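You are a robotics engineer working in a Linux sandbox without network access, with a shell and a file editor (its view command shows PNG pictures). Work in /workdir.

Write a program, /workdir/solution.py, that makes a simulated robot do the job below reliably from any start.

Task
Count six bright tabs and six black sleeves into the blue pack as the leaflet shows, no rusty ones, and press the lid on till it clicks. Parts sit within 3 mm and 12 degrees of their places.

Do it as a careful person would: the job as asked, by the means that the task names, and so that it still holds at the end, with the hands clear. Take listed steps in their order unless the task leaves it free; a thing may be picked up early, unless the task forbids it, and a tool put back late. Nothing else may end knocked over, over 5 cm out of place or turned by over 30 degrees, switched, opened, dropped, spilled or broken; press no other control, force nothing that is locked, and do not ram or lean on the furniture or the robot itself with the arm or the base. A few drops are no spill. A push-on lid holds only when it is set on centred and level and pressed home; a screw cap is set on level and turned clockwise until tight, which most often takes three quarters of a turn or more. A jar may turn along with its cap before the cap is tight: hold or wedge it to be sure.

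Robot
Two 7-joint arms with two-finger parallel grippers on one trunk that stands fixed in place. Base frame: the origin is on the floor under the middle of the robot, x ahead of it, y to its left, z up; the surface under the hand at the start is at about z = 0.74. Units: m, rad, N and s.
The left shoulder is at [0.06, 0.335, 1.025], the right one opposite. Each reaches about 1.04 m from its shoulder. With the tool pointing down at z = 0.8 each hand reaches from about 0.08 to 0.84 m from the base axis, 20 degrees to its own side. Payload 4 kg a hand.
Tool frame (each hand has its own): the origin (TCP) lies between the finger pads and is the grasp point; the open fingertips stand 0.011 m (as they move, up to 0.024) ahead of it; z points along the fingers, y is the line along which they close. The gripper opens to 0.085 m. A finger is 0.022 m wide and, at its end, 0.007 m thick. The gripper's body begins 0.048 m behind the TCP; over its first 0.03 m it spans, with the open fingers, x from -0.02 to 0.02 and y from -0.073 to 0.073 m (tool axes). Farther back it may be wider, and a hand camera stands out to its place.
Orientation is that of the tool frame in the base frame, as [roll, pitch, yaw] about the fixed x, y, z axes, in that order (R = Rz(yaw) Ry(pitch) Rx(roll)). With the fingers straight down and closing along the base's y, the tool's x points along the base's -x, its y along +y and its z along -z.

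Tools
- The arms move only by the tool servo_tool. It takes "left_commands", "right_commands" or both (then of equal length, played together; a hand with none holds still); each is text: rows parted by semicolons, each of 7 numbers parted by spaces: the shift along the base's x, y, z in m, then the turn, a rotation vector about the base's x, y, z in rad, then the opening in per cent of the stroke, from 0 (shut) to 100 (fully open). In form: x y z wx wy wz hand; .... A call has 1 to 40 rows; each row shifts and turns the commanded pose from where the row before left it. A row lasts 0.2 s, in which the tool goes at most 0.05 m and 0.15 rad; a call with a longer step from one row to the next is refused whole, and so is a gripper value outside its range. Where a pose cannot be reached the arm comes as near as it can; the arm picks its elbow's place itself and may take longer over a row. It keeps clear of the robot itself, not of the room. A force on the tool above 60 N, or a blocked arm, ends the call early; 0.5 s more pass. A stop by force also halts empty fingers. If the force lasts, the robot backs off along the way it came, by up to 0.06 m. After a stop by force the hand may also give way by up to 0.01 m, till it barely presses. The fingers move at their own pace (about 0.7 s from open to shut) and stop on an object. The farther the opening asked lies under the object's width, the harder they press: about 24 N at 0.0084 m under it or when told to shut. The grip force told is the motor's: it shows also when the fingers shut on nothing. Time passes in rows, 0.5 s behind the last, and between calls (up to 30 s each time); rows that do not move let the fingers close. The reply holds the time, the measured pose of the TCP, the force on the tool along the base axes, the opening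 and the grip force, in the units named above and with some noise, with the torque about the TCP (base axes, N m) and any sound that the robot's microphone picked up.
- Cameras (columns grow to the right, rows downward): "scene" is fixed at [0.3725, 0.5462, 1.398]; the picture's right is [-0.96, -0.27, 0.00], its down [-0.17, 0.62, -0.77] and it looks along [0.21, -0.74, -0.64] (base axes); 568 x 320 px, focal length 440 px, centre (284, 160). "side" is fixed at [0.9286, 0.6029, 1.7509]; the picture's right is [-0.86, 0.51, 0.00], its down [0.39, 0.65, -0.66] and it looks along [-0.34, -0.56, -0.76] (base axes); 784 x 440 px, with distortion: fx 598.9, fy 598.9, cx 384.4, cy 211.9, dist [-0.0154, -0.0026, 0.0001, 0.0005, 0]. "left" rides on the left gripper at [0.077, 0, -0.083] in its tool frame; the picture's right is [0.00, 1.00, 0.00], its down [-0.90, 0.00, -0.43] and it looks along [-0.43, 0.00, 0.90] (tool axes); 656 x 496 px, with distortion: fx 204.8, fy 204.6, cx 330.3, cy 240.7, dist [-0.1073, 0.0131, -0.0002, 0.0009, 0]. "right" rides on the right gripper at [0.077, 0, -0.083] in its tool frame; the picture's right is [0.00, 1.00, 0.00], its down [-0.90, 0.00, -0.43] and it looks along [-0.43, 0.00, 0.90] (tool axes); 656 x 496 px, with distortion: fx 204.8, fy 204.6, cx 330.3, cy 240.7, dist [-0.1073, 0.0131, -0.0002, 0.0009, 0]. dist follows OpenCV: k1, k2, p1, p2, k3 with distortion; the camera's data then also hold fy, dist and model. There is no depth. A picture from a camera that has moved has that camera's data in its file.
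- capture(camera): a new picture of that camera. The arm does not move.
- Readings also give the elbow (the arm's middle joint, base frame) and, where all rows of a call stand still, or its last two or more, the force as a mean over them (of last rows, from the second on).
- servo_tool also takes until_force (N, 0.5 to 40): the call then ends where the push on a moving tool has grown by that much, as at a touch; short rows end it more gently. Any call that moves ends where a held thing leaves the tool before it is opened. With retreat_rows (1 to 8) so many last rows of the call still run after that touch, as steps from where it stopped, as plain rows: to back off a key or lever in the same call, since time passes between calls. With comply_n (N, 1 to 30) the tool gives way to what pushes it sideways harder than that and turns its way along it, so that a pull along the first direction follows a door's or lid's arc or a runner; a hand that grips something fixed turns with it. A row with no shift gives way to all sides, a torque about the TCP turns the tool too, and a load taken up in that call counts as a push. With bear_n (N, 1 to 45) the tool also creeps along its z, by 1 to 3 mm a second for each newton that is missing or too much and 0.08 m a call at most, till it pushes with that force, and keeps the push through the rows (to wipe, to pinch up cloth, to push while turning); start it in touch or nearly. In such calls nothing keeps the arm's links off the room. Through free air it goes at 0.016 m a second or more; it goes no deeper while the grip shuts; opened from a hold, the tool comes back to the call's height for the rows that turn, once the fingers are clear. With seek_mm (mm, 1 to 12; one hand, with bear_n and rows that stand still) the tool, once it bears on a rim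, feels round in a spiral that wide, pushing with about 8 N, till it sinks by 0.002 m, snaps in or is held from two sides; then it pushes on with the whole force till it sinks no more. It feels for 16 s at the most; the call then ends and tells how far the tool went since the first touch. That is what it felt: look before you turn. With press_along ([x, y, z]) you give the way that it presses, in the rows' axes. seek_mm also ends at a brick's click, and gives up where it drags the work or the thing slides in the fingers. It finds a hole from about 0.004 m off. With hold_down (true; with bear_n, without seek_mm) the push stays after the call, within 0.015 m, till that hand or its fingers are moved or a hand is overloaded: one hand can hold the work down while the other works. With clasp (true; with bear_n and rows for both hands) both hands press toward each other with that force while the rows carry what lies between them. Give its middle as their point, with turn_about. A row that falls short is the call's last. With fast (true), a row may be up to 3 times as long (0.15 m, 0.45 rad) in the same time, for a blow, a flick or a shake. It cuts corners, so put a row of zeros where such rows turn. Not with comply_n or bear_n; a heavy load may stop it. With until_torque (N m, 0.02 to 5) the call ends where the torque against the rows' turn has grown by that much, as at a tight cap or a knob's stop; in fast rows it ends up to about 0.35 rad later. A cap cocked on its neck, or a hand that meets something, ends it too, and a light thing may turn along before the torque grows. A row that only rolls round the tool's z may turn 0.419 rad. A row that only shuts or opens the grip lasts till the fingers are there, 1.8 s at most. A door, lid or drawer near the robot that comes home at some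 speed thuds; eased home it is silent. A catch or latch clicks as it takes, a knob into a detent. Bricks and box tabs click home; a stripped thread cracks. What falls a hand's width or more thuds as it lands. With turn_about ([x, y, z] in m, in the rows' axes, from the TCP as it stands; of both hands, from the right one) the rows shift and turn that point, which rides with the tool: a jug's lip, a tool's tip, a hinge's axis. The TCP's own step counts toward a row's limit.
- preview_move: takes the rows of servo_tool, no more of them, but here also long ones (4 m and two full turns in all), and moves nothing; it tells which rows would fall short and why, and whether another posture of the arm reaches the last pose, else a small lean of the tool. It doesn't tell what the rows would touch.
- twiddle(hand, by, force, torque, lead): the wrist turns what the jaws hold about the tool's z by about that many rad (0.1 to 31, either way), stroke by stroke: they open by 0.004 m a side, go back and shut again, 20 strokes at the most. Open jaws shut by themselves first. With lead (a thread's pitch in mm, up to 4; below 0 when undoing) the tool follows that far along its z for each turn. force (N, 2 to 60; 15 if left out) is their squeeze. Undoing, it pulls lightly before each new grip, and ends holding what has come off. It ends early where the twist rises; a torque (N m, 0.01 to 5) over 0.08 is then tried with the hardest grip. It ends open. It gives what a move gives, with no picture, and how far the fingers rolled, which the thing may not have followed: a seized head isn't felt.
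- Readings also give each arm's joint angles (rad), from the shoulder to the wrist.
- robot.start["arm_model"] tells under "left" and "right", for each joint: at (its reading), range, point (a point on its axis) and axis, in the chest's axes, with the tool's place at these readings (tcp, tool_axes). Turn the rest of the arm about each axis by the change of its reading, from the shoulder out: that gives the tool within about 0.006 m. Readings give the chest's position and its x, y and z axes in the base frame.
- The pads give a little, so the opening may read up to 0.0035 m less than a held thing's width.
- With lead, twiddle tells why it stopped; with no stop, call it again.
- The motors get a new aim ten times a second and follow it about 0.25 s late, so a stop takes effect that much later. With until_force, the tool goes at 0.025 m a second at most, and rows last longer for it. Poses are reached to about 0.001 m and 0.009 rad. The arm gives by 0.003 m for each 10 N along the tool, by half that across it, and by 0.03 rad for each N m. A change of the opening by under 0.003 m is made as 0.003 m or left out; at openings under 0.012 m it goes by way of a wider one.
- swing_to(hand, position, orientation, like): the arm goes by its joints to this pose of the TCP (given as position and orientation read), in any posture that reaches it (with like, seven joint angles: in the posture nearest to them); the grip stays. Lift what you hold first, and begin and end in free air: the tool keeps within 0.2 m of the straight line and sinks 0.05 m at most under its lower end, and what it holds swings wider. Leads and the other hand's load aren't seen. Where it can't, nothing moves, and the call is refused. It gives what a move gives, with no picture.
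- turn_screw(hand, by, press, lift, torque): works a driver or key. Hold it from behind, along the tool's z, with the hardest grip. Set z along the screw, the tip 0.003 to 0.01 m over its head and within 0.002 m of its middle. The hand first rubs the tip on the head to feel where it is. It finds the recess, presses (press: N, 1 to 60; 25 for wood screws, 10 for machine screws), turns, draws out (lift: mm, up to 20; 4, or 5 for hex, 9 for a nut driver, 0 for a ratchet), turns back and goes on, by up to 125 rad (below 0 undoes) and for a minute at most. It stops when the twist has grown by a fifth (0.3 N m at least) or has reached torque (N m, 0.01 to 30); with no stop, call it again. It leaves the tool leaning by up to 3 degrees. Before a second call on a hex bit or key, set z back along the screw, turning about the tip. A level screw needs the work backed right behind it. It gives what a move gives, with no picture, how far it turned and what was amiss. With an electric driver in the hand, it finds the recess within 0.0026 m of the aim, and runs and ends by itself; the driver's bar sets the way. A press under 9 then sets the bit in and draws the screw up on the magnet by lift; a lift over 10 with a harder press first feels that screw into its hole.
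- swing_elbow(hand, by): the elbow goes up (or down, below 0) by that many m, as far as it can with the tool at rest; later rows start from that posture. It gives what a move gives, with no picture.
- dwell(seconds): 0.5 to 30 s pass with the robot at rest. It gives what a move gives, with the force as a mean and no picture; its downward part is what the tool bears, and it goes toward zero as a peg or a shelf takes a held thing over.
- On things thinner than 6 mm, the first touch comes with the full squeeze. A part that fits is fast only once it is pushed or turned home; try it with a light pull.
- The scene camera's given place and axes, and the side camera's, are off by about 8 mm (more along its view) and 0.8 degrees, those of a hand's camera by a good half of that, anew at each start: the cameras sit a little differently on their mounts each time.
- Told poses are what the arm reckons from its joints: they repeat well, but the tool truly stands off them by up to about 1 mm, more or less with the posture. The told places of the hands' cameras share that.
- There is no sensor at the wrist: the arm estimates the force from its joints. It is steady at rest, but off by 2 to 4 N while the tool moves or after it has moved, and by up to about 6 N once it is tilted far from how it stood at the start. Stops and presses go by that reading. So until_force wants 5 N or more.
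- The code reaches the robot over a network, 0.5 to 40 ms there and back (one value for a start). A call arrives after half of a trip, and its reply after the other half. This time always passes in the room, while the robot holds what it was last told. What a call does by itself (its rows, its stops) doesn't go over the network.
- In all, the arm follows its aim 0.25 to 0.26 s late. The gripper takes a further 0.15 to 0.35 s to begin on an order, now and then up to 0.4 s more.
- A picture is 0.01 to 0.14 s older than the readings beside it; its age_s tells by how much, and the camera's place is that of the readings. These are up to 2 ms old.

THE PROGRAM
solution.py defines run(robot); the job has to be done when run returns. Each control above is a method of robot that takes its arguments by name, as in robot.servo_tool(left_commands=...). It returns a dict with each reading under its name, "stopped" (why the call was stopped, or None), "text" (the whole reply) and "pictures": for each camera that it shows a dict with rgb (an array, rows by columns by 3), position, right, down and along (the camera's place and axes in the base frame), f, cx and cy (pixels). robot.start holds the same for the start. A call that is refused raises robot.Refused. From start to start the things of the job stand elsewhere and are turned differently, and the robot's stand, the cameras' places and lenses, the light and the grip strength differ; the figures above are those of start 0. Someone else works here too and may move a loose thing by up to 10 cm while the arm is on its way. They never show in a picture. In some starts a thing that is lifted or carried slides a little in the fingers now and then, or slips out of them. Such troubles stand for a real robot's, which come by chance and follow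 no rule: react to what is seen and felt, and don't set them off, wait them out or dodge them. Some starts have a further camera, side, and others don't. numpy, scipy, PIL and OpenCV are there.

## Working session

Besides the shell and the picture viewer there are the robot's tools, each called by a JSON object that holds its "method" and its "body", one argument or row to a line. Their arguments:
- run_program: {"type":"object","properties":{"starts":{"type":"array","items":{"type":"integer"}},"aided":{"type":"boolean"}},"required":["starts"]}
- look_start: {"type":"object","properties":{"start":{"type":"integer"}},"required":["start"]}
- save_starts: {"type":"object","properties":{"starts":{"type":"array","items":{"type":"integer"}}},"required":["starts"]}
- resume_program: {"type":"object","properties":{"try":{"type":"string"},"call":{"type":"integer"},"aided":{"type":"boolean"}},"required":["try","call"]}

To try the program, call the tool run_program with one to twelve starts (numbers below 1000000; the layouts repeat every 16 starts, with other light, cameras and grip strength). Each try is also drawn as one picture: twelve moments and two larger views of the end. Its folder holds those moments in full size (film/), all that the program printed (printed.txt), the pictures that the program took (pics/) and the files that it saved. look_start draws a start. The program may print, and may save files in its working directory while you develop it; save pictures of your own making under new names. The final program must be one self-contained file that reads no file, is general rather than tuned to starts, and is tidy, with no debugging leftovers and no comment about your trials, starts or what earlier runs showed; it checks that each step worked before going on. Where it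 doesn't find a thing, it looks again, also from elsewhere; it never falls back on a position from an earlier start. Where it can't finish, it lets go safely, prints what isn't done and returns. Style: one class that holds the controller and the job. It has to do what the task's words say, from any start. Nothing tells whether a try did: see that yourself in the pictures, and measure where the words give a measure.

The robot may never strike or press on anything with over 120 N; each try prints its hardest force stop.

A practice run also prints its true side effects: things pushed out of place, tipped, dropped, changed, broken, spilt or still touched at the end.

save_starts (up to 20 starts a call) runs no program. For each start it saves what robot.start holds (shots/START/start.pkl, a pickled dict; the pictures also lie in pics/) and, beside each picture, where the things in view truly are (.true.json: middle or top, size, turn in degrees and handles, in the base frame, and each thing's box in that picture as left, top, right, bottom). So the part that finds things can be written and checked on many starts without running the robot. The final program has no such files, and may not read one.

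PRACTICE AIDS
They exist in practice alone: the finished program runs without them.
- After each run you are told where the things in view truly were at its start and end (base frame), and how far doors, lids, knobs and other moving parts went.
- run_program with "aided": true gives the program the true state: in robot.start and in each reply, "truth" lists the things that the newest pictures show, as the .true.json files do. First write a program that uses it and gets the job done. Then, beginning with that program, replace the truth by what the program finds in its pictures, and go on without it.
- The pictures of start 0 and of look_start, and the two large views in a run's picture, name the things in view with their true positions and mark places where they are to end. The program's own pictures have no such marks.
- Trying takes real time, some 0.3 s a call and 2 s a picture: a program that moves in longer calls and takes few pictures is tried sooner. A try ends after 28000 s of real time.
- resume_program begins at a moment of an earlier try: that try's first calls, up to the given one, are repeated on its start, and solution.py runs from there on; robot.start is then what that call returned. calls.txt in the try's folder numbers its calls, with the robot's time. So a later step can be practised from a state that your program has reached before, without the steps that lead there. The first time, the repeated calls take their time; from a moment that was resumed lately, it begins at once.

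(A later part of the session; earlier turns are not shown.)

```bash
cd /workdir && sed -n 1,340p src/1_vision.py
```

```text
"""Counts six bright tabs and six black sleeves into the blue pack and presses its lid on."""
from copy import deepcopy
from itertools import product
from types import SimpleNamespace

import cv2
import numpy as np
from scipy.optimize import least_squares
from scipy.spatial.transform import Rotation

# The board's frame: u runs along it to the robot's right, v away from the robot, z is the base's.
TABLE_Z, BOARD_Z, FENCE_Z, RACK_Z, DECK_Z = 0.740, 0.7487, 0.755, 0.7596, 0.7616
RACK_SEAT_Z, PACK_SEAT_Z, LID_SEAT_Z = 0.751, 0.7518, 0.753
BOARD_HALF, RACK_HALF, DECK_HALF = (0.27, 0.11), (0.0701, 0.0400), (0.07405, 0.02484)
RACKS = [(-0.185, -0.010), (0.185, -0.010)]
RACK_PLACES = [(u + du, v + dv) for u, v in RACKS
               for du, dv in [(d, -0.025) for d in (-0.054, -0.018, 0.018, 0.054)]
               + [(d, 0.025) for d in (-0.036, 0.0, 0.036)]]
PACK_V, SLOT_V, POCKET_V = -0.030, 0.0140, -0.0131
COLUMNS = [(i - 2.5) * 0.02355 for i in range(6)]
TOPS = [((0, 0), BOARD_HALF, BOARD_Z), (RACKS[0], RACK_HALF, RACK_Z), (RACKS[1], RACK_HALF, RACK_Z),
        ((0, PACK_V), (0.0872, 0.015), FENCE_Z), ((0, PACK_V), (0.05, 0.038), FENCE_Z),
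        ((0, PACK_V), (0.0775, 0.0285), LID_SEAT_Z), ((0, PACK_V), DECK_HALF, DECK_Z)]
WALL_U, LEAFLET_V = 0.455, 0.155
TAB_HALF = np.array([0.005, 0.0005, 0.013])
SLEEVE_HALF = np.array([0.005, 0.004, 0.0105])
LID_HALF = np.array([0.0775, 0.0285, 0.016])

# The arms and hands.
SIDE = {"left": 1, "right": -1}
UPPER_ARM, FOREARM, HAND_LENGTH = 0.4208, 0.3144, 0.3095
SHOULDER, MID_TWIST = np.array([0.06, 0.335, 1.0247]), 2.88
ELBOW_UP = [0.2, 0.15, 0.0, 1.86, 0.0, 1.13, 1.4]
OPEN, PAD_HALF, STILL = 0.085, 0.011, np.zeros(6)
UP, DOWN = np.array([0.0, 0.0, 1.0]), np.diag([-1.0, 1.0, -1.0, 1.0])
CORNERS = np.array(list(product((-1.0, 1.0), repeat=3)))
LID_OUTLINE = CORNERS * (0.0769, 0.0277, 0.0159)
TAB_FACE = np.array(list(product(range(-1, 2), [0], range(-3, 4)))) * 0.004


def frame(position=(0, 0, 0), turn=(0, 0, 0)):
    """A 4 x 4 pose from a position and a rotation vector."""
    pose = np.eye(4)
    pose[:3, :3] = cv2.Rodrigues(np.asarray(turn, float))[0]
    pose[:3, 3] = position
    return pose


def flat(x, y, z=0.0, yaw=0.0):
    return frame((x, y, z), (0, 0, yaw))


def raised(pose, height):
    return frame(UP * height) @ pose


def placed(pose, position):
    return frame(position - pose[:3, 3]) @ pose


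def facing(pose, direction):
    """The pose, turned end for end if its z points against a direction."""
    return pose if pose[:3, 2] @ direction >= 0 else pose @ frame(turn=(0, np.pi, 0))


def distance(pose, other):
    return np.linalg.norm(pose[:3, 3] - other[:3, 3])


def inverse(pose):
    return np.linalg.inv(pose)


def apply(pose, points):
    return np.asarray(points, float) @ pose[:3, :3].T + pose[:3, 3]


def turn_of(pose):
    return Rotation.from_matrix(pose[:3, :3]).as_rotvec()


def yaw_of(pose):
    return np.arctan2(pose[1, 0], pose[0, 0])


def wrap(angle, period=2 * np.pi):
    return (angle + period / 2) % period - period / 2


def unit(vectors):
    return vectors / np.maximum(np.linalg.norm(vectors, axis=-1, keepdims=True), 1e-12)


def within(points, centre, half, margin=0.0):
    """Which points lie over an axis-aligned rectangle."""
    return np.all(np.abs(np.asarray(points)[..., :2] - centre) < np.add(half, margin), axis=-1)


def grid(u_range, v_range, step, z=0.0):
    u, v = np.meshgrid(np.arange(*u_range, step), np.arange(*v_range, step))
    return np.stack([u, v, np.full_like(u, z)], axis=-1)


def floor_height(points):
    """The height of the table, board, rack or pack under points given in the board's frame."""
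    return np.max([np.where(within(points, centre, half), z, TABLE_Z) for centre, half, z in TOPS], axis=0)


def project(view, points):
    """The pixels at which a view shows points; far outside the picture for those out of sight."""
    local = (points - view.pose[:3, 3]) @ view.pose[:3, :3]
    depth = np.maximum(local[..., 2], 1e-4)
    x, y = local[..., 0] / depth, local[..., 1] / depth
    k1, k2, p1, p2, k3 = view.dist
    r2 = x * x + y * y
    radial = 1 + r2 * (k1 + r2 * (k2 + r2 * k3))
    bent = np.stack([x * radial + 2 * p1 * x * y + p2 * (r2 + 2 * x * x),
                     y * radial + p1 * (r2 + 2 * y * y) + 2 * p2 * x * y], axis=-1)
    return np.where((r2 < view.field)[..., None], bent * view.focal + view.centre, -1e3)


def sample(image, pixels, interpolation=cv2.INTER_LINEAR):
    """An image's values at an array of pixels; 0 outside it."""
    rows = pixels.reshape(len(pixels), -1, 2).astype(np.float32)
    return cv2.remap(image, rows, None, interpolation).reshape(pixels.shape[:-1] + image.shape[2:])


def in_sight(view, pixels):
    return sample(view.free, pixels) > 0.99


def edge(start, end, count, dark_side):
    """Points on a straight edge, each with a neighbour along it and one on its darker side."""
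    start, end = np.array(start, float), np.array(end, float)
    points = start + (np.arange(count)[:, None] + 0.5) / count * (end - start)
    return np.stack([points, points + 1e-4 * unit(end - start), points + 1e-4 * np.array(dark_side)], axis=1)


def rectangle(centre, z, half, counts, bright=1):
    """Edge points round a level rectangle that is brighter (1) or darker (-1) than its surroundings."""
    (u, v), (a, b), inset = centre, half, 0.002
    sides = []
    for s in (-1, 1):
        sides.append(edge((u - a + inset, v + s * b, z), (u + a - inset, v + s * b, z), counts[0], (0, s * bright, 0)))
        sides.append(edge((u + s * a, v - b + inset, z), (u + s * a, v + b - inset, z), counts[1], (s * bright, 0, 0)))
    return np.concatenate(sides)


RACK_EDGES = np.concatenate([rectangle(rack, RACK_Z, RACK_HALF, (30, 18)) for rack in RACKS])
PACK_EDGES = np.concatenate(
    [rectangle((0, 0), DECK_Z, DECK_HALF, (36, 14))]
    + [rectangle((u, POCKET_V), DECK_Z - 0.0006, (0.0058, 0.00504), (2, 2), -1) for u in COLUMNS]
    + [rectangle((u, SLOT_V), DECK_Z - 0.0003, (0.006, 0.0013), (3, 0), -1) for u in COLUMNS])
BOARD_EDGES = np.concatenate([RACK_EDGES, PACK_EDGES + (0, PACK_V, 0)])


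def tip_depth(gap):
    """How far the fingertips stand ahead of the TCP at an opening."""
    return np.sqrt(0.05715 ** 2 - (gap / 2 - 0.0049) ** 2) - 0.0323


def finger_edges(gap):
    """The outline of the open finger pads as the hand's camera sees it, in the tool's frame."""
    x, y, z, thick = 0.0095, gap / 2 - 0.0006, tip_depth(gap) - 0.0009, 0.0081
    return np.concatenate([part for s in (-1, 1) for part in (
        edge((x, s * (y + 0.001), z), (x, s * (y + thick - 0.001), z), 6, (0, 0, -1)),
        edge((x, s * (y + thick), z - 0.001), (x, s * (y + thick), z - 0.007), 3, (0, -s, 0)),
        edge((x - 0.002, s * y, z), (0.002 - x, s * y, z), 8, (0, s, 0)),
        edge((-x, s * y, z - 0.002), (-x, s * y, z - 0.025), 8, (0, s, 0)))])


def silhouette(view, vertices, count):
    """Weights that turn a convex body's vertices into edge points on its outline in a view."""
    pixels = project(view, vertices)
    if pixels.min() < -500:
        return np.zeros((0, 3, len(vertices)))
    hull = cv2.convexHull(pixels.astype(np.float32), returnPoints=False)[:, 0]
    first, second = np.eye(len(vertices))[hull], np.eye(len(vertices))[np.roll(hull, -1)]
    lengths = np.linalg.norm((second - first) @ pixels, axis=1)
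    along = np.interp((np.arange(count) + 0.5) / count * lengths.sum(),
                      np.r_[0, np.cumsum(lengths)], np.arange(len(hull) + 1))
    side = along.astype(int)
    step = second[side] - first[side]
    points = first[side] + (along - side)[:, None] * step
    return np.stack([points, points + 0.01 * step, 0.99 * points + 0.01 / len(vertices)], axis=1)


def edge_pixels(view, edges):
    """Where a view shows edge points: their pixels, tangents, and normals toward the darker side."""
    point, ahead, dark = np.moveaxis(project(view, edges), -2, 0)
    tangent = unit(ahead - point)
    normal = tangent[..., ::-1] * (-1, 1)
    return point, tangent, normal * np.sign(np.sum(normal * (dark - point), axis=-1, keepdims=True))


def find_edges(view, image, edges, reach):
    """The step to dark nearest each edge point within reach pixels: its pixel, normal and contrast."""
    point, tangent, normal = edge_pixels(view, edges)
    offsets = np.arange(-reach - 1.5, reach + 1.51, 0.25)
    line = point[:, None] + offsets[:, None] * normal[:, None]
    profile = np.mean([sample(image, line + s * tangent[:, None], cv2.INTER_CUBIC) for s in (-1, 0, 1)], axis=0)
    drop, offsets = profile[:, :-6] - profile[:, 6:], offsets[4:-4]
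    before, here, after = drop[:, :-2], drop[:, 1:-1], drop[:, 2:]
    peaks = np.where((here >= before) & (here >= after), np.maximum(here, 0), 0)
    best = np.arange(len(point)), np.argmax(peaks * np.exp(-0.8 * (offsets / reach) ** 2), axis=1)
    curve = np.minimum(before[best] - 2 * here[best] + after[best], -1e-6)
    offset = offsets[best[1]] + 0.125 * np.clip((before[best] - after[best]) / curve, -1, 1)
    found = point + offset[:, None] * normal
    return found, normal, np.where(in_sight(view, point) & in_sight(view, found), peaks[best], np.nan)


def fit(views, model, guess, spread, reaches=(4, 2, 1.5), outline=0, channel="grey", sharp=25.0):
    """Fits a model to the edges in some views; gives its parameters and the share of edges that agree.

    The model maps parameters to edge points or, with outline (a number of points), to the vertices of a
    dark convex body. The parameters are expected within about spread of the guess.
    """
    guess, spread = np.array(guess, float), np.array(spread, float)
    values, agreement = guess.copy(), 0.0
    for reach in reaches:
        matches = []
        for view in views:
            shape = model(values)
            weights = silhouette(view, shape, outline) if outline else None
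            edges = weights @ shape if outline else shape
            if len(edges):
                found, normal, contrast = find_edges(view, getattr(view, channel), edges, reach)
                matches.append((view, weights, found, normal, contrast))
        strength = np.concatenate([np.minimum(match[4] / sharp, 1) for match in matches] + [[]])
        seen = ~np.isnan(strength)
        if seen.sum() < 2 * len(values):
            return values, 0.0

        def misses(trial):
            body = model(trial)
            return np.concatenate([
                np.sum((project(view, weights[:, 0] @ body if outline else body[:, 0]) - found) * normal, axis=1)
                for view, weights, found, normal, _ in matches])[seen]

        miss = misses(values)
        slope = np.stack([(misses(values + 1e-3 * step) - miss) / 1e-3 for step in np.diag(spread)], axis=1)
        change = np.zeros(len(values))
        for _ in range(6):
            weight = strength[seen] ** 2 / (1 + ((miss + slope @ change) / (0.4 * reach)) ** 2) ** 2 / 0.25
            change = -np.linalg.solve(slope.T * weight @ slope + np.eye(len(values)),
                                      slope.T @ (weight * miss) + (values - guess) / spread)
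        values = values + change * spread
        agreement = np.mean(strength[seen] * (np.abs(miss + slope @ change) < 0.6 * reach))
    return values, agreement


def make_view(picture):
    """A picture with its lens, its told pose and the channels that the searches use."""
    rgb = picture["rgb"].astype(np.float32)
    pose = frame(picture["position"])
    pose[:3, :3] = Rotation.from_matrix(np.stack([picture[k] for k in ("right", "down", "along")], axis=1)).as_matrix()
    red, green, blue = np.moveaxis(cv2.GaussianBlur(rgb, (0, 0), 0.8) + 8, -1, 0)
    return SimpleNamespace(
        pose=pose, told=pose, focal=np.array([picture["f"], picture.get("fy", picture["f"])]),
        centre=np.array([picture["cx"], picture["cy"]]), dist=picture.get("dist", np.zeros(5)),
        field=0.45 * (rgb.shape[1] / picture["f"]) ** 2, free=np.pad(np.ones_like(red[6:-6, 6:-6]), 6),
        colour=cv2.GaussianBlur(picture["rgb"], (0, 0), 0.6), light=rgb.max(axis=-1),
        grey=rgb @ np.float32([0.3, 0.59, 0.11]), blueness=(blue - red) / (blue + red), redness=np.log(red / green))


def hide_fingers(view, mount, gap):
    """Marks the part of a hand camera's picture that its own gripper covers."""
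    own = SimpleNamespace(**{**vars(view), "pose": mount})
    tip = tip_depth(gap)
    for s in (-1, 1):
        for middle, half in (((0, s * (gap / 2 + 0.004), tip - 0.02), (0.011, 0.0055, 0.0205)),
                             ((0, s * (gap / 2 + 0.011), tip - 0.023), (0.010, 0.0065, 0.017))):
            hull = cv2.convexHull(project(own, CORNERS * half + middle).round().astype(np.int32))
            cv2.fillConvexPoly(view.free, hull, 0)
    view.free[int(project(own, np.array([0.02, 0, tip - 0.035]))[1]):] = 0


def spot_board(view):
    """The board's rough pose from the pattern of wood, racks and pack, and how well that matches."""
    step = 0.003
    plan = grid((-0.3, 0.301), (-0.135, 0.136), step)
    pattern = np.where(floor_height(plan) == BOARD_Z, -0.3, 0.0)
    pattern[within(plan, (0, PACK_V), DECK_HALF)] = 0.5
    area = grid((-0.75, 0.75), (-0.42, 0.42), step, (BOARD_Z + RACK_Z) / 2)
    best = -1.0, None
    for yaw in np.radians(np.arange(-126, -53, 1.5)):
        points = apply(flat(0.62, 0, 0, yaw), area)
        colour = sample(view.blueness * view.free * (view.grey > 35), project(view, points))
        match = cv2.matchTemplate(colour, pattern.astype(np.float32), cv2.TM_CCOEFF_NORMED)
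        _, score, _, (column, row) = cv2.minMaxLoc(match)
        if score > best[0]:
            best = score, flat(*points[row + len(plan) // 2, column + plan.shape[1] // 2, :2], 0, yaw)
    return best


def calibrate(views, mount, gap):
    """Finds how a hand camera truly sits, from its views of the board and of its own open fingers.

    Gives the correction of the told camera pose and the board's pose, or None if the views don't agree.
    """
    fingers = apply(inverse(mount), finger_edges(gap))
    own = [SimpleNamespace(**{**vars(view), "pose": np.eye(4)}) for view in views]
    shifts = np.array(list(product(np.arange(-0.018, 0.0181, 0.0015), repeat=3)))
    point, _, normal = edge_pixels(own[0], fingers + shifts[:, None, None])
    steady = cv2.GaussianBlur(np.mean([view.grey for view in views], axis=0), (0, 0), 1.5)
    shift = shifts[np.argmax(np.sum(sample(steady, point - 2 * normal) - sample(steady, point + 2 * normal), axis=1))]
    shift, agreement = fit(own, lambda p: fingers + p, shift, [0.005] * 3)
    tips = fingers[:, 0].mean(axis=0)

    for view in views:
        view.pose = view.told @ frame(-shift)
    _, board = spot_board(views[0])
    for _ in range(2):
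        fits = [fit([view], lambda p: apply(board @ tilted(p), BOARD_EDGES), np.zeros(6),
                    [0.01, 0.01, 0.002, 0.01, 0.01, 0.03], (10, 6, 3, 2, 1.5)) for view in views]
        sightings = [(view.told, inverse(board @ tilted(p)) @ view.pose)
                     for view, (p, share) in zip(views, fits) if share > 0.5]
        clearest, _ = max(fits, key=lambda found: found[1])
        board = board @ flat(*clearest[:2], 0, clearest[5])
    if agreement < 0.5 or len(sightings) < 3:
        return None

    def misfit(p):
        correction = frame(p[:3], p[3:6])
        terms = [(apply(inverse(correction), tips) - tips - shift) / (0.0001, 0.0001, 0.0004), p[3:6] / 0.01]
        for told, seen in sightings:
            error = inverse(told @ correction) @ board @ flat(p[6], p[7], 0, p[8]) @ seen
            terms += [(apply(error, tips * 1.5) - tips * 1.5) / 0.0004, turn_of(error) / 0.0015]
        return np.concatenate(terms)

    p = least_squares(misfit, np.r_[-shift, np.zeros(6)], x_scale=0.001, loss="soft_l1", f_scale=1.5).x
    if np.median(np.abs(misfit(p))) > 1.5:
        return None
    return frame(p[:3], p[3:6]), board @ flat(p[6], p[7], 0, p[8])


def tilted(p):
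    """A small shift and turn about a point at the height of the racks."""
    return frame(p[:3] + UP * RACK_Z, p[3:6]) @ frame(-UP * RACK_Z)
```

```bash
cd /workdir && sed -n 340,662p src/1_vision.py
```

```text
LYING = frame(turn=(0, np.pi / 2, 0)) @ flat(0, 0, 0, np.pi / 2)


def oval_tube(radius, squash):
    """The vertices of a sleeve along z; squash is the oval's ellipticity as a vector of twice its angle."""
    angles = np.linspace(0, 2 * np.pi, 24, endpoint=False)
    ring = np.stack([np.cos(angles), np.sin(angles)], axis=1)
    ring = ring @ [[radius + squash[0], squash[1]], [squash[1], radius - squash[0]]]
    return np.concatenate([np.c_[ring, np.full(len(ring), s * SLEEVE_HALF[2])] for s in (-1, 1)])


def fit_standing(views, board, middle):
    """Fits a sleeve that stands near a point, maybe in a hole; its x lies along the oval."""
    floor = -np.inf, -np.inf, floor_height(apply(inverse(board), middle) + 0.007 * CORNERS).min() - 0.001
    p, share = fit(views, lambda p: np.maximum(oval_tube(p[3], p[4:]) + p[:3], floor), np.r_[middle, 0.0045, 0, 0],
                   [0.005, 0.005, 0.0005, 0.0002, 0.0005, 0.0005], (10, 7, 5, 3, 2, 1.5), outline=40, channel="light")
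    return SimpleNamespace(pose=flat(p[0], p[1], middle[2], np.arctan2(p[5], p[4]) / 2), half=SLEEVE_HALF, share=share)


def fit_lying(views, guess, play=1e-5):
    """Fits a sleeve that lies near a pose, at any heading; with play, it may also rest higher up and slope."""
    def pose(p):
        return placed(flat(0, 0, 0, p[3]) @ guess, guess[:3, 3] + p[:3]) @ frame(turn=(p[4], 0, 0))

    fits = [fit(views, lambda p: apply(pose(p), oval_tube(0.0044, (p[5], 0))), (0, 0, 0, turn, 0, 0),
                [0.005, 0.005, play, 0.5, 70 * play, 0.0005], (7, 5, 3, 2, 2), outline=40, channel="light")
            for turn in np.arange(-2, 3) * np.pi / 5]
    p, share = max(fits, key=lambda found: found[1])
    return SimpleNamespace(pose=facing(pose(p), guess[:3, 2]), half=SLEEVE_HALF, share=share)


def upright(thing):
    return thing.pose[2, 2] > 0.98


def fit_sleeve(views, board, place):
    """The sleeve, standing or lying, that best explains the views near a place in the board's frame.

    A lying sleeve is taken to have toppled away from the board.
    """
    middle = apply(board, place)
    views = [view for view in views if in_sight(view, project(view, middle[None]))[0]]
    views = sorted(views, key=lambda view: np.linalg.norm(view.pose[:3, 3] - middle))[:4]
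    floors = list(np.unique(floor_height(place + 0.007 * CORNERS)))
    holes = [RACK_SEAT_Z] if floors[0] >= RACK_Z else []
    fits = [fit_standing(views, board, np.r_[middle[:2], z + SLEEVE_HALF[2]]) for z in floors + holes]
    outward = place[:2] - np.clip(place[:2], np.subtract(0.03, BOARD_HALF), np.subtract(BOARD_HALF, 0.03))
    lying = [board @ flat(*place[:2], z + SLEEVE_HALF[1], np.arctan2(outward[1], outward[0])) @ LYING for z in floors]
    if max(found.share for found in fits) < 0.85:
        fits += [fit_lying(views, guess) for guess in lying]
    if max(found.share for found in fits) < 0.7:
        fits += [fit_lying(views, guess, play=0.004) for guess in lying]
    return max(fits, key=lambda found: found.share)


def find_sleeves(views, board):
    """The sleeves that the views show, the clearest first."""
    plan = grid((-0.5, WALL_U - 0.01), (-0.36, 0.3), 0.0015)
    plan[..., 2] = floor_height(plan)
    points = apply(board, plan)[:, :, None] + np.outer((0.004, 0.015), UP)
    seen, dark = np.zeros(points.shape[:3]), np.zeros(points.shape[:3])
    for view in views:
        around = cv2.morphologyEx(cv2.blur(view.light, (3, 3)), cv2.MORPH_CLOSE, np.ones((41, 41), np.uint8))
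        pixels = project(view, points)
        visible = in_sight(view, pixels)
        seen += visible
        dark += visible * sample(np.float32(view.light < 0.3 * around), pixels)
    darkness = np.max(dark / np.maximum(seen, 2), axis=-1)
    mask = (darkness > 0.5) & ((plan[..., 1] < LEAFLET_V + 0.01) | (np.abs(plan[..., 0]) > 0.24))
    depth = cv2.distanceTransform(mask.astype(np.uint8), cv2.DIST_L2, 3)
    depth = cv2.GaussianBlur(depth * np.float32(darkness) ** 3, (0, 0), 1.5)
    sleeves = []
    for _ in range(20):
        peak = np.unravel_index(np.argmax(depth), depth.shape)
        if depth[peak] < 0.35:
            break
        sleeve = fit_sleeve(views, board, plan[peak])
        depth[within(plan, plan[peak][:2], (0.007, 0.007))] = 0
        if sleeve.share > 0.6 and all(distance(sleeve.pose, other.pose) > 0.011 for other in sleeves):
            sleeves.append(sleeve)
            depth[np.all(np.abs(apply(inverse(sleeve.pose), points[:, :, 0])) < SLEEVE_HALF + 0.004, axis=-1)] = 0
    return sorted(sleeves, key=lambda found: -found.share)


def without_outlines(view, board):
    """The view less the outlines of the board, the racks and the pack, which could pass for the lid's."""
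    rims = [((0, 0), BOARD_Z, BOARD_HALF), ((0, 0), TABLE_Z, BOARD_HALF), ((0, 0), TABLE_Z, (WALL_U + 0.005, 0.42))]
    for centre, half, top in [((0, PACK_V), np.add(DECK_HALF, margin), 0.755) for margin in (0, 0.004, 0.012)] + [
            (rack, RACK_HALF, RACK_Z) for rack in RACKS]:
        rims += [(centre, BOARD_Z, half), (centre, top, half)]
    free = view.free.copy()
    for centre, z, half in rims:
        for pixel in project(view, apply(board, rectangle(centre, z, half, (300, 300))[:, 0])):
            cv2.circle(free, (round(pixel[0]), round(pixel[1])), 4, 0, -1)
    return SimpleNamespace(**{**vars(view), "free": free})


def match_lid(views, pose):
    """Shifts a pose till both the lid's sides and its ends are best seen; gives a score and the new pose."""
    shifts = grid((-0.036, 0.037), (-0.036, 0.037), 0.0015).reshape(-1, 3)
    total, count = np.zeros((len(shifts), 2)), np.full((len(shifts), 2), 3.0 * len(views))
    for view in views:
        edges = silhouette(view, apply(pose, LID_OUTLINE), 70) @ apply(pose, LID_OUTLINE)
        if len(edges):
            normal, pixels = edge_pixels(view, edges)[2], project(view, edges[:, 0] + shifts[:, None])
            contrast = sample(view.redness, pixels - 3 * normal) - sample(view.redness, pixels + 4 * normal)
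            on_side = np.abs(unit(edges[:, 1] - edges[:, 0]) @ pose[:3, 0]) > 0.7
            visible, groups = in_sight(view, pixels), np.float32([on_side, ~on_side]).T
            total += (np.clip(contrast / 0.025, -1, 1) * visible) @ groups
            count += visible @ groups
    scores = np.min(total / count, axis=1)
    return scores.max(), frame(shifts[np.argmax(scores)]) @ pose


def fit_lid(views, pose, board):
    """Fits the outline of the resting lid, inside which the picture is greener, starting from a pose."""
    local = inverse(board) @ pose
    under_rim = floor_height(apply(local, rectangle((0, 0), 0, LID_HALF[:2], (12, 4))[:, 0]))
    level = under_rim.max() == floor_height(local[:3, 3]) <= BOARD_Z
    start = flat(*pose[:2, 3], (under_rim.max() if level else under_rim.mean()) + LID_HALF[2], yaw_of(pose))
    spread = [0.003, 0.003, *((0.0003, 0.001, 0.001) if level else (0.003, 0.08, 0.03)), 0.04]
    p, share = fit(views, lambda p: apply(start @ frame(p[:3], p[3:]), LID_OUTLINE), np.zeros(6), spread,
                   (4, 3, 2, 2), outline=140, channel="redness", sharp=0.016)
    return SimpleNamespace(pose=start @ frame(p[:3], p[3:]), half=LID_HALF, share=share, level=level)


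def guess_lid(views, board):
    """Up to three rough poses for the clear lid, from the green tint that it gives to what lies under it."""
    step = 0.004
    plan = grid((-0.54, WALL_U), (-0.38, 0.28), step)
    plan[..., 2] = floor_height(plan)
    points = apply(board, plan)
    wood = (plan[..., 2] == BOARD_Z) & ~within(plan, (0, PACK_V), DECK_HALF, 0.013)
    table = (plan[..., 2] == TABLE_Z) & ((plan[..., 1] < LEAFLET_V + 0.01) | (np.abs(plan[..., 0]) > 0.3))
    total, count = np.zeros(plan.shape[:2], np.float32), np.zeros(plan.shape[:2], np.float32)
    for view in views:
        pixels = project(view, points)
        redness, visible = sample(cv2.blur(view.redness, (3, 3)), pixels), in_sight(view, pixels)
        weight = unit(view.pose[:3, 3] - points)[..., 2] ** 4
        for ground, full_tint in ((wood, 0.08), (table, 0.035)):
            ground = cv2.erode(ground.astype(np.uint8), np.ones((3, 3), np.uint8)).astype(bool) & visible
            if ground.sum() > 200:
                total += ground * weight * np.clip((np.median(redness[ground]) - redness) / full_tint, -0.5, 1.5)
                count += ground * weight
    tint = total / (count + 0.05)
    patch = grid((-0.1, 0.101), (-0.1, 0.101), step)
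    yaws, scores, guesses = np.arange(24) * np.pi / 24, [], []
    for yaw in yaws:
        local = apply(flat(0, 0, 0, -yaw), patch)
        inside = within(local, (0, 0), LID_HALF[:2], 0.002)
        rim = within(local, (0, 0), LID_HALF[:2], 0.02) & ~inside
        scores.append(cv2.filter2D(tint, -1, np.float32(inside / inside.sum() - 0.8 * rim / rim.sum())))
    score = np.max(scores, axis=0)
    while len(guesses) < 3 and score.max() > 0.25:
        peak = np.unravel_index(np.argmax(score), score.shape)
        guesses.append(board @ flat(*(plan[peak] + UP * LID_HALF[2]), yaws[np.argmax(scores, axis=0)[peak]]))
        score[within(plan, plan[peak][:2], (0.07, 0.07))] = 0
    return guesses


def find_lid(views, guess, board):
    """The lid, if close views show its outline near a guess."""
    views = [without_outlines(view, board) for view in views]
    score, pose = max([match_lid(views, guess @ flat(0, 0, 0, yaw)) for yaw in np.arange(-15, 16) * 0.04],
                      key=lambda match: match[0])
    return fit_lid(views, pose, board) if score > 0.42 else None


def contrasts(views, pose, heights):
    """How a strip at some heights over a pose differs from its left and right, in the slanting views.

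    Gives for each such view, the best first, its grey, blueness and redness, each less that of both sides.
    """
    strip = grid((-0.003, 0.0031), heights, 0.001).reshape(-1, 3)[:, (0, 2, 1)]
    points = apply(pose, strip + np.outer((0, -0.011, 0.011), (1, 0, 0))[:, None])
    rays = [(apply(inverse(pose), view.pose[:3, 3]), view) for view in views]
    results = []
    for ray, view in sorted(rays, key=lambda pair: np.linalg.norm(pair[0]) + abs(pair[0][0])):
        pixels = project(view, points)
        if 0.45 < -ray[1] / ray[2] < 1.3 and in_sight(view, pixels).all():
            values = np.array([sample(image, pixels) for image in (np.log(view.grey + 8), view.blueness, view.redness)])
            results.append(values[:, :1] - values[:, 1:])
    return results


def find_tabs(views, board):
    """The tabs that stand in the racks, each marked as rusty or not."""
    tabs = []
    for place in RACK_PLACES:
        pose = board @ flat(*place, RACK_SEAT_Z + TAB_HALF[2])
        seen = contrasts(views, pose, (0.008, 0.0131))
        if seen and np.abs(seen[0][0]).mean(axis=1).min() > 0.1:
            tabs.append(SimpleNamespace(pose=pose, half=TAB_HALF, rusty=seen[0][2].mean() > 0.04))
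    return tabs


def shows_tab(views, seat):
    """Whether a tab stands in a slot of the pack; None if no view tells."""
    seen = contrasts(views, seat, (-0.001, 0.0031))
    return bool(np.abs(seen[0]).mean(axis=2).min(axis=1) @ (1, 2, 0) > 0.3) if seen else None


def shows_sleeve(views, seat):
    """Whether a sleeve stands in a pocket of the pack; None if no view tells."""
    seen = contrasts(views, seat, (0.0055, 0.0106))
    return bool(seen[0][0].mean(axis=1).max() < -0.55) if seen else None


def without_things(view, things, margin=0.0015):
    """The view less the parts that some things cover."""
    free = view.free.copy()
    for thing in things:
        pixels = project(view, apply(thing.pose, CORNERS * (thing.half + margin)))
        if pixels.max() > 0:
            cv2.fillConvexPoly(free, cv2.convexHull(pixels[pixels[:, 0] > -500].round().astype(np.int32)), 0)
    return SimpleNamespace(**{**vars(view), "free": free})


def change(picture, reference):
    """Where a picture differs (1) from another; soft shadows and shifts by a pixel or two don't count."""
    now, then = np.log(picture + np.float32(25)), np.log(reference + np.float32(25))
    then += cv2.medianBlur(np.uint8(np.clip(128.5 + 200 * (now - then), 0, 255)), 51) / 200 - 0.64
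    excess = now - np.clip(now, cv2.erode(then, None, iterations=2), cv2.dilate(then, None, iterations=2))
    light = excess.mean(axis=-1)
    hue = np.linalg.norm(excess - light[..., None], axis=-1)
    return np.float32(np.clip(np.hypot(2 * hue, np.where(light > 0, 1.7, 0.8) * light) / 0.2 - 0.25, 0, 1))


def novelty(view, old, board, gone):
    """What is new since an older view from the same place; where things have gone, it must also stand out."""
    points = apply(board, grid((-0.3, 0.3), (-0.15, 0.15), 0.02, FENCE_Z).reshape(-1, 3))
    points = points[in_sight(view, project(view, points)) & in_sight(old, project(old, points))]
    warp = np.linalg.lstsq(np.c_[project(old, points), np.ones(len(points))], project(view, points), rcond=None)[0]
    new = change(view.colour, cv2.warpAffine(old.colour, warp.T, view.free.shape[::-1]))
    standing_out = change(view.colour, cv2.medianBlur(view.colour, 41))
    return np.minimum(new, np.maximum(standing_out, without_things(view, gone, 0.008).free))


def find_fallen_tabs(views, first, board, things):
    """Rough poses of tabs that would explain what is new since the first views, the likeliest first."""
    gone = [old for old in first.things if all(distance(old.pose, thing.pose) > 0.004 for thing in things)]
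    news = [(without_things(view, things), novelty(view, old, board, gone)) for view in views for old in first.views
            if np.abs(view.told - old.told).max() < 0.025]

    def evidence(points, normals):
        """For each view, how much patches at some points speak for a tab (above 0) or against one."""
        for view, new in news:
            ray, pixels = view.pose[:3, 3] - points, project(view, points)
            size = (0.15 / np.linalg.norm(ray, axis=-1)) ** 2 * (0.15 + np.abs(np.sum(unit(ray) * normals, axis=-1)))
            yield size * in_sight(view, pixels) * (sample(new, pixels) - 0.35)

    def rate(trials):
        turns = Rotation.from_euler("ZXY", trials[:, 3:]).as_matrix()
        points = trials[:, None, :3] + TAB_FACE @ turns.transpose(0, 2, 1)
        aloft = np.min(points[..., 2] - floor_height(points), axis=1)
        each = np.mean(list(evidence(apply(board, points), turns[:, None, :, 1] @ board[:3, :3].T)), axis=-1)
        return np.maximum(each, 0.3 * each).sum(axis=0) - 100 * np.maximum(np.abs(aloft - 0.0005) - 0.001, 0)

    plan = grid((-0.33, 0.33), (-0.2, 0.14), 0.002)
    plan[..., 2] = floor_height(plan) + 0.003
    score = cv2.GaussianBlur(sum(np.maximum(each, 0) for each in evidence(apply(board, plan), UP)), (0, 0), 2.5)
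    random, tabs = np.random.default_rng(0), []
    for _ in range(4):
        place, fits = plan[np.unravel_index(np.argmax(score), score.shape)], []
        score[within(plan, place[:2], (0.02, 0.02))] = 0
        for height, lie, spin in ((-0.0025, np.pi / 2, 0), (0.002, 0, np.pi / 2), (0.005, 0, 0)):
            spread = np.array([0.004, 0.004, 0.002, 0.5, 0.2, 0.3])
            trials = random.normal(np.r_[place + UP * height, 0, lie, spin], spread * (1, 1, 1, 6, 1, 1), (1200, 6))
            for scale in 0.8 ** np.arange(3, 14):
                best = trials[np.argsort(-rate(trials))[:20]]
                trials = np.r_[best, np.repeat(best, 12, axis=0) + random.normal(size=(240, 6)) * spread * scale]
            fits.append((rate(best)[0], best[0]))
        share, p = max(fits, key=lambda found: found[0])
        pose = board @ frame(p[:3], Rotation.from_euler("ZXY", p[3:]).as_rotvec())
        tabs.append(SimpleNamespace(pose=pose, half=TAB_HALF, share=share))
    return sorted((tab for tab in tabs if tab.share > 0.05), key=lambda tab: -tab.share)


def fine_detail(image, softness):
    """The fine detail of a plan view, with all contrasts well over softness made alike."""
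    detail = np.atleast_3d(cv2.GaussianBlur(image, (0, 0), 0.7) - cv2.GaussianBlur(image, (0, 0), 2.4))
    return detail / (np.linalg.norm(detail, axis=-1, keepdims=True) + softness)


def tab_stencils(yaw, step):
    """Filters for the foot, the middle and the window's end of a flat tab, which may each lie on another ground."""
    local = apply(flat(0, 0, 0, -yaw), grid((-0.017, 0.0171), (-0.017, 0.0171), step))
    slit = within(local, (0.0056, 0), (0.0056, 0.0033)) & ~within(local, (0.0046, 0), (0.0046, 0.0014))
    stencil = fine_detail(np.float32(within(local, (0, 0), TAB_HALF[::-2]) & ~slit), 0.1)[..., 0]
    parts = np.digitize(local[..., 0], (-0.002, 0.005))
    return [stencil * (parts == part) / np.abs(stencil).sum() for part in range(3)]


def find_flat_tab(views, board, near):
    """The tab that lies flat near a point, with its z toward the window's end; None if there is none."""
    step, place, tabs = 0.0005, apply(inverse(board), near), []
    for floor in np.unique(floor_height(place + 0.012 * CORNERS)):
        plan = grid((-0.036, 0.036), (-0.036, 0.036), step) + (*place[:2], floor + TAB_HALF[1])
        points, level = apply(board, plan), (floor_height(plan) == floor) & within(plan, place[:2], (0.022, 0.022))
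        images = [fine_detail(np.log(sample(view.colour, project(view, points)) + np.float32(25)), 0.01)
                  for view in views]
        for yaw in np.radians(np.arange(2, 360, 4)):
            score = level * sum(np.linalg.norm(cv2.filter2D(image, -1, stencil), axis=-1)
                                for stencil in tab_stencils(yaw, step) for image in images) / len(images)
            peak = np.unravel_index(np.argmax(score), score.shape)
            tabs.append(SimpleNamespace(pose=flat(*points[peak], yaw + yaw_of(board)) @ LYING, share=score[peak]))
    return max((tab for tab in tabs if tab.share > 0.33), key=lambda tab: tab.share, default=None)


def sight(view, pose, edges):
    """The pose of the board or the pack as one view shows it; None if it isn't near the given one."""
    p, share = fit([view], lambda p: apply(pose @ tilted(p), edges), np.zeros(6),
                   [0.003, 0.003, 0.0004, 0.001, 0.001, 0.02], (5, 3, 2, 1.5), sharp=15)
    return pose @ flat(*p[:3], p[5]) if share > 0.4 else None


def registered(views, board):
    """The views, each shifted so that it shows the board at the same pose."""
    sightings = [(view, sight(view, board, BOARD_EDGES)) for view in views]
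    return [view if seen is None else SimpleNamespace(**{**vars(view), "pose": board @ inverse(seen) @ view.pose})
            for view, seen in sightings]
```

```bash
cd /workdir && cat dev/ed.py dev/build.sh dev/main.py dev/drop.py dev/cfg.py dev/show2.sh dev/show.sh; ls; ls runs 2>/dev/null | tail -20; cat dev/t29.py
```

```text
class Ed:
    def __init__(s,p): s.p='/workdir/'+p; s.s=open(s.p).read()
    def sub(s,a,b):
        assert s.s.count(a)==1,(s.s.count(a),a); s.s=s.s.replace(a,b); s.save()
    def between(s,a,b,new):
        i=s.s.index(a); j=s.s.index(b,i+1) if b else len(s.s); s.s=s.s[:i]+new+s.s[j:]; s.save()
    def save(s): open(s.p,'w').write(s.s)
V,R,J=Ed('src/1_vision.py'),Ed('src/2_reach.py'),Ed('src/3_job.py')
#!/bin/sh
# usage: build.sh [dev files...]   (no args: final)
cd /workdir
if [ $# -eq 0 ]; then cat src/[1-9]*.py > solution.py; else cat src/[1-9]*.py dev/wrap.py "$@" > solution.py; fi
python3 -c "import runpy; runpy.run_path(\"solution.py\"); print(\"build ok\")"


def _fmt(c, t):
    if not t: return 'None'
    P = inverse(c.board) @ t.pose; up = P[2, 2] > .9
    if not up: P = P @ inverse(LYING)
    return f"({P[0,3]*1000:.1f},{P[1,3]*1000:.1f},{P[2,3]*1000:.1f},y{np.degrees(yaw_of(P)):.0f}{'' if up else ' L%.2f' % P[2,2]} s{getattr(t,'share',0):.2f})"
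def _truth(c, key, near=None):
    T = [t for t in (c.robot.truth or []) if key in t['name'] and (near is None or np.linalg.norm(t['centre'] - near) < .02 and 'board' not in t['name'] and 'blue' not in t['name'])]
    return ' '.join('(%.1f,%.1f,%.0f,y%.0f,t%d)' % (*(apply(inverse(c.board), t['centre']) * 1000), t['yaw'] - np.degrees(yaw_of(c.board)), t['tilt']) for t in T)
def _trace(name):
    f = getattr(Packer, name)
    def g(c, *a, **k):
        LOG('>', name, *[f'{x.hand} cost{x.cost:.1f} lean{np.degrees(np.arccos(-.99999*(x.thing.pose@x.hold)[2,2])):.0f}/{np.degrees(np.arccos(-.99999*(x.goal@x.hold)[2,2])):.0f} {_fmt(c, x.thing)}' if hasattr(x, 'hold')
                         else f'{x.hand} n{len(x.poses)} to {_fmt(c, SimpleNamespace(pose=x.goal))}' if hasattr(x, 'poses') else _fmt(c, x) if hasattr(x, 'half') else x for x in a if not isinstance(x, (list, np.ndarray, float)) and not hasattr(x, 'grey')])
        try: out = f(c, *a, **k)
        except RuntimeError as e:
            if name in ('step', 'take_stock', 'let_go'): LOG('!!', name, e)
            raise
        finally:
            if name in ('step', 'take_stock'):
                _pk.dump({k: v for k, v in vars(c).items() if k not in ('robot', 'state', 'first_stock')}, open(f'state_{c.robot.n}.pkl', 'wb'))
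        if name == 'take_stock':
            LOG('= stock', ''.join('R' if t.rusty else 'b' for t in c.tabs), ''.join(str(int(x)) for x in c.slots + c.pockets), *[_fmt(c, s) for s in c.sleeves], 'lid', _fmt(c, c.lid), 'fallen', _fmt(c, c.fallen_tab))
        if name == 'refit': LOG('= refit', _fmt(c, out), _truth(c, 'sleeve', out.pose[:3, 3]))
        if name == 'pick_lid': LOG('= lid', _fmt(c, c.lid), _truth(c, 'lid'))
        if name == 'pack_part': LOG('= packed', _truth(c, '', a[0].goal[:3, 3]))
        return out
    setattr(Packer, name, g)
for _n in 'step take_stock tour look_down_on look_for_lid refit pick pick_lid set_down insert pack_part make_room slide let_go rescue_tab press_lid park'.split(): _trace(_n)
_lower = Packer.lower
def _low(c, *a, **k):
    out = _lower(c, *a, **k); LOG('= left %.1f' % (out * 1000)); return out
Packer.lower = _low
_fft = find_flat_tab
def find_flat_tab(view, board, near):
    out = _fft(view, board, near); LOG('= flat', _fmt(_C[0], out), _truth(_C[0], 'tab', near)); return out
_C = []
_init = Packer.__init__
def _ini(c, r): _init(c, r); _C[:] = [c]
Packer.__init__ = _ini
def run(robot):
    c = Packer(Rec(robot)); t0 = _time.process_time()
    c.work()
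    print('cpu', round(_time.process_time() - t0))


_ins = Packer.insert
_D = SimpleNamespace(rng=None, n=0, last=False)
def _drop(c, way, transit):
    h, rng = way.hand, _D.rng; c.lift(h, 0.02)
    a = c.tool(h); a = raised(a, .83 - a[2, 3]); b = way.goal @ way.hold; b = raised(b, .83 - b[2, 3])
    n0 = len(route(h, [c.tool(h), a], .035)) - 1; rows = rows_along(route(h, [c.tool(h), a, b], .035))[:38]
    k = rng.integers(n0 + 1, len(rows)) if transit else rng.integers(0, n0 + 1)
    rows = (rows + [np.zeros(6)] * 2)[:k + 3]; g = c.gap[h]; c.gap[h] = max(.016, way.gap)
    c.state = c.robot.servo_tool(**{h + '_commands': ';'.join(' '.join('%.5f' % x for x in (*r, 100 / OPEN * (g if i < k else c.gap[h]))) for i, r in enumerate(rows))})
    LOG('= dropped', k, len(rows)); raise RuntimeError('dropped on purpose')
def _insert(c, way, depth, beyond):
    _D.rng = _D.rng or np.random.default_rng(int(abs(c.board[0, 3]) * 1e7))
    kind = 'lid' if way.thing is c.lid else 'tab' if way.thing.half[1] < .002 else 'sleeve'
    if DROPS.get(kind, 0) > 0 and not c.fallen_tab and way.thing.pose[2, 2] > .9 and _D.rng.random() < (1 if kind == 'lid' else .55):
        DROPS[kind] -= 1; _drop(c, way, _D.rng.random() < TRANSIT)
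    _ins(c, way, depth, beyond)
Packer.insert = _insert
_step = Packer.step
def _st(c):
    if UNTIL == 'tabs' and all(c.slots): c.closed = True
    else: _step(c)
Packer.step = _st
DROPS, TRANSIT, UNTIL = {'tab': 2}, .35, 'tabs'; MOST_SETBACKS = 6
#!/bin/sh
# recovery-only log
grep -n -v '^  #' runs/$1/log.txt | sed -n '/!!/,$p' | grep -v ':> \(step\|pack_part\|park\|tour\|refit\|look_for\|let_go\|take_stock\|insert\|set_down\|rescue\|look_down\)' | grep -v '= refit\|= dropped' | sed 's/\(= stock [bR]* [01]*\).*fallen/\1/; s/ L1.00//g; s/ s0.00//; s/\.[0-9],/,/g' | awk '/= left/{printf " [%s]", $3; next} /> slide/{sub(/^[0-9]*:/,""); printf " %s", $0; next} {printf "\n%s", substr($0,1,130)}END{print ""}' | grep -v 'pick.*lean\([0-9]*\)/\1 .*,76[34],y\|= packed' | awk '{k=$0; sub(/^[0-9]*:/,"",k); gsub(/ s[0-9.]*/,"",k); if(!(k in seen)||k~/dropped|slipped/)print; seen[k]=1}'
#!/bin/sh
grep -n -v '^  #' runs/$1/log.txt | grep -v ':> \(step\|pack_part\|park\|tour\|refit\|look_for\|let_go\|take_stock\|insert\|set_down\)' | cut -c1-${2:-150}
dev
pics
runs
shots
solution.py
src
start0
020_start64
021_start1
021_start2
021_start4
021_start48
021_start5
021_start51
021_start6
021_start9
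022_start9
023_start9
024_start1
024_start13
024_start2
024_start4
024_start48
024_start51
024_start6
024_start7
024_start9
exec(open('dev/t28.py').read().split("if __name__")[0])
rng=np.random.default_rng(1); _C=[0]
find_flat_tab=lambda v,b,n:SimpleNamespace(pose=_C[0].fallen_tab.pose,share=1); registered=lambda v,b:v
bad=0;tot=0
for d in sorted(glob.glob('runs/011_start*')):
  for k in (0,2,4):
    c=dry(d); _C[0]=c
    for i in range(rng.integers(0,6)): c.step()
    t=[t for t in c.tabs if not t.rusty][0]; c.tabs=[o for o in c.tabs if o is not t]; side=np.sign((inverse(c.board)@t.pose)[0,3])
    while True:
        p=np.array([side*(rng.uniform(.115,.255) if k else rng.uniform(.0,.115)),rng.uniform(-.06,.02),0]); p[2]=floor_height(p)+.0005
        tab=SimpleNamespace(pose=c.board@flat(*p,rng.uniform(0,6.28))@LYING,half=TAB_HALF)
        if p[2] not in (.7555,.7535) and clearance(tab.pose,own_box(tab),fixtures(c.board)+c.loose_things())>-1e-5: break
    tab.share=1; c.fallen_tab=tab; c.out=''; t0=time.time(); y=np.degrees(yaw_of(inverse(c.board)@tab.pose@inverse(LYING)))
    try:
        for i in range(9):
            if c.fallen_tab: c.step()
    except RuntimeError as e: c.out+=' !! '+str(e)
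    tot+=1; bad+=bool(c.fallen_tab)
    print(d[-2:],''.join(str(int(x)) for x in c.slots),(p*1000).round(),round(y),c.out,round(time.time()-t0),'s')
print(bad,tot)
```

```bash
cd /workdir && for s in 7 9 2; do echo "== $s"; sh dev/show2.sh 024_start$s | head -24; done; cat dev/wrap.py; grep -n -m3 -i 'fall short\|fell short\|near as\|could not' runs/024_start7/log.txt | cut -c1-400
```

```text
== 7

65:!! step dropped on purpose
110:= stock bRbbbRb 000000000000 (101,-22,758,y1 L0.01 s0.77)
122:= flat None (101,-23,759,y-1,t64)
123:> pick right cost3.9 lean0/20 (101,-22,758,y1 L0.01 s0.77) [-0.1] [-1.6]
177:= stock bRbbbRb 000000000000 (48,-88,751,y-88 s2.12)
189:= flat None (48,-87,754,y89,t90)
190:> pick right cost3.7 lean0/20 (48,-88,751,y-88 s2.12) [-0.6] [-0.7]
244:= stock bRbbbRb 000000000000 (55,-86,749,y91 s3.67)
256:= flat (55,-85,749,y-90 s0.41) (54,-85,749,y180,t90) > slide right n11 to (55,-106,749,y-90) [-0.9]
275:= flat (55,-89,749,y-90 s0.43) (54,-88,749,y180,t90) > slide right n11 to (67,-106,749,y-90) [-0.8]
294:= flat (55,-89,749,y-90 s0.44)  > slide right n11 to (51,-106,749,y-90) [-1.0]
313:= flat (55,-90,749,y-90 s0.44) (55,-90,749,y180,t90) > slide right n16 to (91,-106,749,y-90) [-1.1]
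333:= flat (89,-104,749,y-90 s0.47) (87,-103,749,y180,t90)
334:> pick left cost10.7 lean33/57 (89,-104,749,y-90)
340:!! step the left arm fell short
383:= stock bRbbbRb 000000000000 (88,-103,750,y90 s2.62)
396:> pick left cost11.7 lean33/57 (89,-104,749,y-90)
445:= stock bRbbbRb 000000000000 (88,-103,749,y91 s2.66)
458:> pick left cost14.7 lean33/57 (89,-104,749,y-90)
507:= stock bRbbbRb 000000000000 (88,-103,750,y-87 s2.62)
519:= flat (88,-104,749,y-90 s0.47) (87,-103,749,y180,t90) > slide right n17 to (43,-106,749,y-90) [-1.1]
538:= flat None 
539:!! step the fallen tab isn't where it was
== 9

68:!! step dropped on purpose
113:= stock bRbbbRb 000000000000 (105,-13,749,y-89 s1.96)
125:= flat (106,-13,749,y94 s0.46) (105,-13,749,y4,t90)
299:> make_room no bright tab was found within reach
304:> pick right cost0.4 lean0/0 (100,-45,759,y121 s1.00) [-0.4] [-0.7]
328:= flat (106,-13,749,y94 s0.44) (105,-13,749,y4,t90) > slide right n47 to (99,-106,749,y-90) [-0.6]
348:= flat None 
349:!! step the fallen tab isn't where it was
392:= stock RbR 111110000000 None
401:!! step the fingers found nothing
446:= stock RR 111110000000 (106,-19,749,y93 s1.77)
458:= flat (106,-19,749,y94 s0.48) (106,-20,749,y4,t90) > slide right n46 to (95,-106,749,y-90) [-0.8]
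576:= stock RR 111110000000 (106,-21,749,y93 L0.99 s1.77)
588:= flat (106,-21,749,y94 s0.48) (106,-22,749,y4,t90) > slide right n45 to (99,-106,749,y-90) [-1.0]
608:= flat (99,-105,749,y-170 s0.38) (99,-105,749,y99,t90) > slide right n23 to (95,-106,749,y-90) [-0.7]
630:= flat (100,-103,749,y-166 s0.39) (100,-102,749,y105,t90) > slide right n20 to (99,-106,749,y-90) [-0.8]
649:= flat (102,-103,749,y-150 s0.42) (101,-102,749,y120,t90) > slide right n15 to (103,-106,749,y-90) [-0.7]
668:= flat (101,-103,749,y-150 s0.40) (101,-103,749,y123,t90) > slide right n17 to (99,-106,749,y-90) [-0.9]
688:= flat (102,-102,749,y-142 s0.43) (102,-102,749,y128,t90) > slide right n14 to (103,-106,749,y-90) [-0.9]
708:= flat (103,-103,749,y-130 s0.41) (102,-103,749,y140,t90) > slide right n11 to (103,-106,749,y-90) [-0.8]
727:= flat (103,-103,749,y-126 s0.40) (102,-103,749,y145,t90) > slide right n11 to (103,-106,749,y-90) [-1.2]
746:= flat (102,-105,749,y-86 s0.41) (102,-104,749,y181,t90) > slide right n12 to (103,-106,749,y-90) [-0.6]
768:= flat (102,-105,749,y-90 s0.43) (102,-105,749,y180,t90)
== 2

87:!! step dropped on purpose
132:= stock bRbbRb 000100000000 (96,-22,756,y2 L0.00 s0.87)
144:= flat None (96,-23,758,y166,t111)
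145:> pick right cost4.1 lean0/20 (96,-22,756,y2 L0.00 s0.87) [-0.4] [-1.3]
199:= stock bRbbRb 000100000000 (147,-80,749,y95 s3.06)
211:= flat (147,-80,749,y-90 s0.36) (146,-80,749,y3,t90) > slide right n24 to (103,-106,749,y-90) [-0.7]
230:= flat None 
231:!! step the fallen tab isn't where it was
274:= stock bRbbRb 000100000000 (143,-77,749,y-77 s3.08)
286:= flat (143,-77,749,y-82 s0.36) (142,-77,749,y10,t90) > slide right n17 to (119,-106,749,y-90) [-0.7]
349:= stock bRbbRb 000100000000 (142,-78,749,y101 s2.94)
361:= flat (142,-78,749,y-82 s0.35) (141,-78,749,y9,t90) > slide right n20 to (115,-106,749,y-90) [-0.7]
383:= flat (117,-102,749,y-90 s0.38) (116,-102,749,y0,t90) > slide right n13 to (119,-106,749,y-90) [-0.3]
402:= flat (117,-103,749,y-90 s0.37) (117,-103,749,y0,t90)
403:> pick left cost12.4 lean33/57 (117,-103,749,y-90) [-0.2] [7.9] [-0.6]
447:!! step dropped on purpose
492:= stock RbbRb 000110000000 (-182,-31,763,y-179 L0.04 s0.95)
506:= flat None (-185,-32,765,y86,t90) (-167,-34,764,y0,t0)
507:> pick left cost4.7 lean0/20 (-182,-31,763,y-179 L0.04 s0.95) [-0.5] [-0.4]
561:= stock bbRb 000110000000 (90,-71,750,y6 s3.41)
573:= flat (90,-71,749,y-174 s0.57) (96,-87,749,y6,t90) (91,-70,750,y97,t90) > slide right n27 to (95,-106,749,y-90) [0.5]
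592:= flat None (96,-87,749,y6,t90)
636:= stock bbRb 000110000000 (83,-80,750,y45 s3.43)


import pickle as _pk, time as _time
np.set_printoptions(precision=2, suppress=True, linewidth=220)
def LOG(*a):
    print(*a, file=open('log.txt', 'a'))
class Rec:
    def __init__(s, r):
        s.r, s.start, s.Refused, s.n, s.truth = r, r.start, r.Refused, 0, r.start.get('truth')
        s.f = open('rec.pkl', 'wb'); s.save('start', {}, r.start)
    def save(s, name, kw, o):
        o = dict(o)
        if o.get('pictures'):
            o['pictures'] = {c: {**p, 'rgb': cv2.imencode('.png', p['rgb'], [cv2.IMWRITE_PNG_COMPRESSION, 1])[1]} for c, p in o['pictures'].items()}
        _pk.dump((name, kw, o), s.f); s.f.flush()
    def __getattr__(s, name):
        def call(**kw):
            s.n += 1
            try: o = getattr(s.r, name)(**kw)
            except s.Refused as e:
                LOG(f'  #{s.n} {name} REFUSED', e); s.save(name, kw, {'refused': str(e)}); raise
            s.save(name, kw, o)
            if o.get('truth'): s.truth = o['truth']
            h = kw.get('hand') or kw.get('camera') or ('left' if 'left_commands' in kw else 'right')
            if 'time_s' in o:
                extra = {k: v for k, v in o.items() if not k.startswith(('left', 'right', 'chest', 'stopped')) and k not in ('stopped', 'text', 'time_s', 'pictures', 'truth')}
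                LOG(f'  #{s.n} {name[:5]} {h[0]} t={o["time_s"]}', o[h + '_position'], 'F', o.get(h + '_mean force', o[h + '_force']), 'gap', o[h + '_finger_gap'], o[h + '_grasp_force'],
                    {k: v for k, v in kw.items() if 'comm' not in k and name == 'servo_tool'} or '', (o['stopped'] or '').replace('the force on the tool changed by as much as was asked','FORCE').split('; the commanded')[0], extra or '')
            else: LOG(f'  #{s.n} {name} {h}', o['text'][:200] if name != 'capture' else '')
            return o
        return call
340:!! step the left arm fell short
402:!! step the left arm fell short
464:!! step the left arm fell short
```

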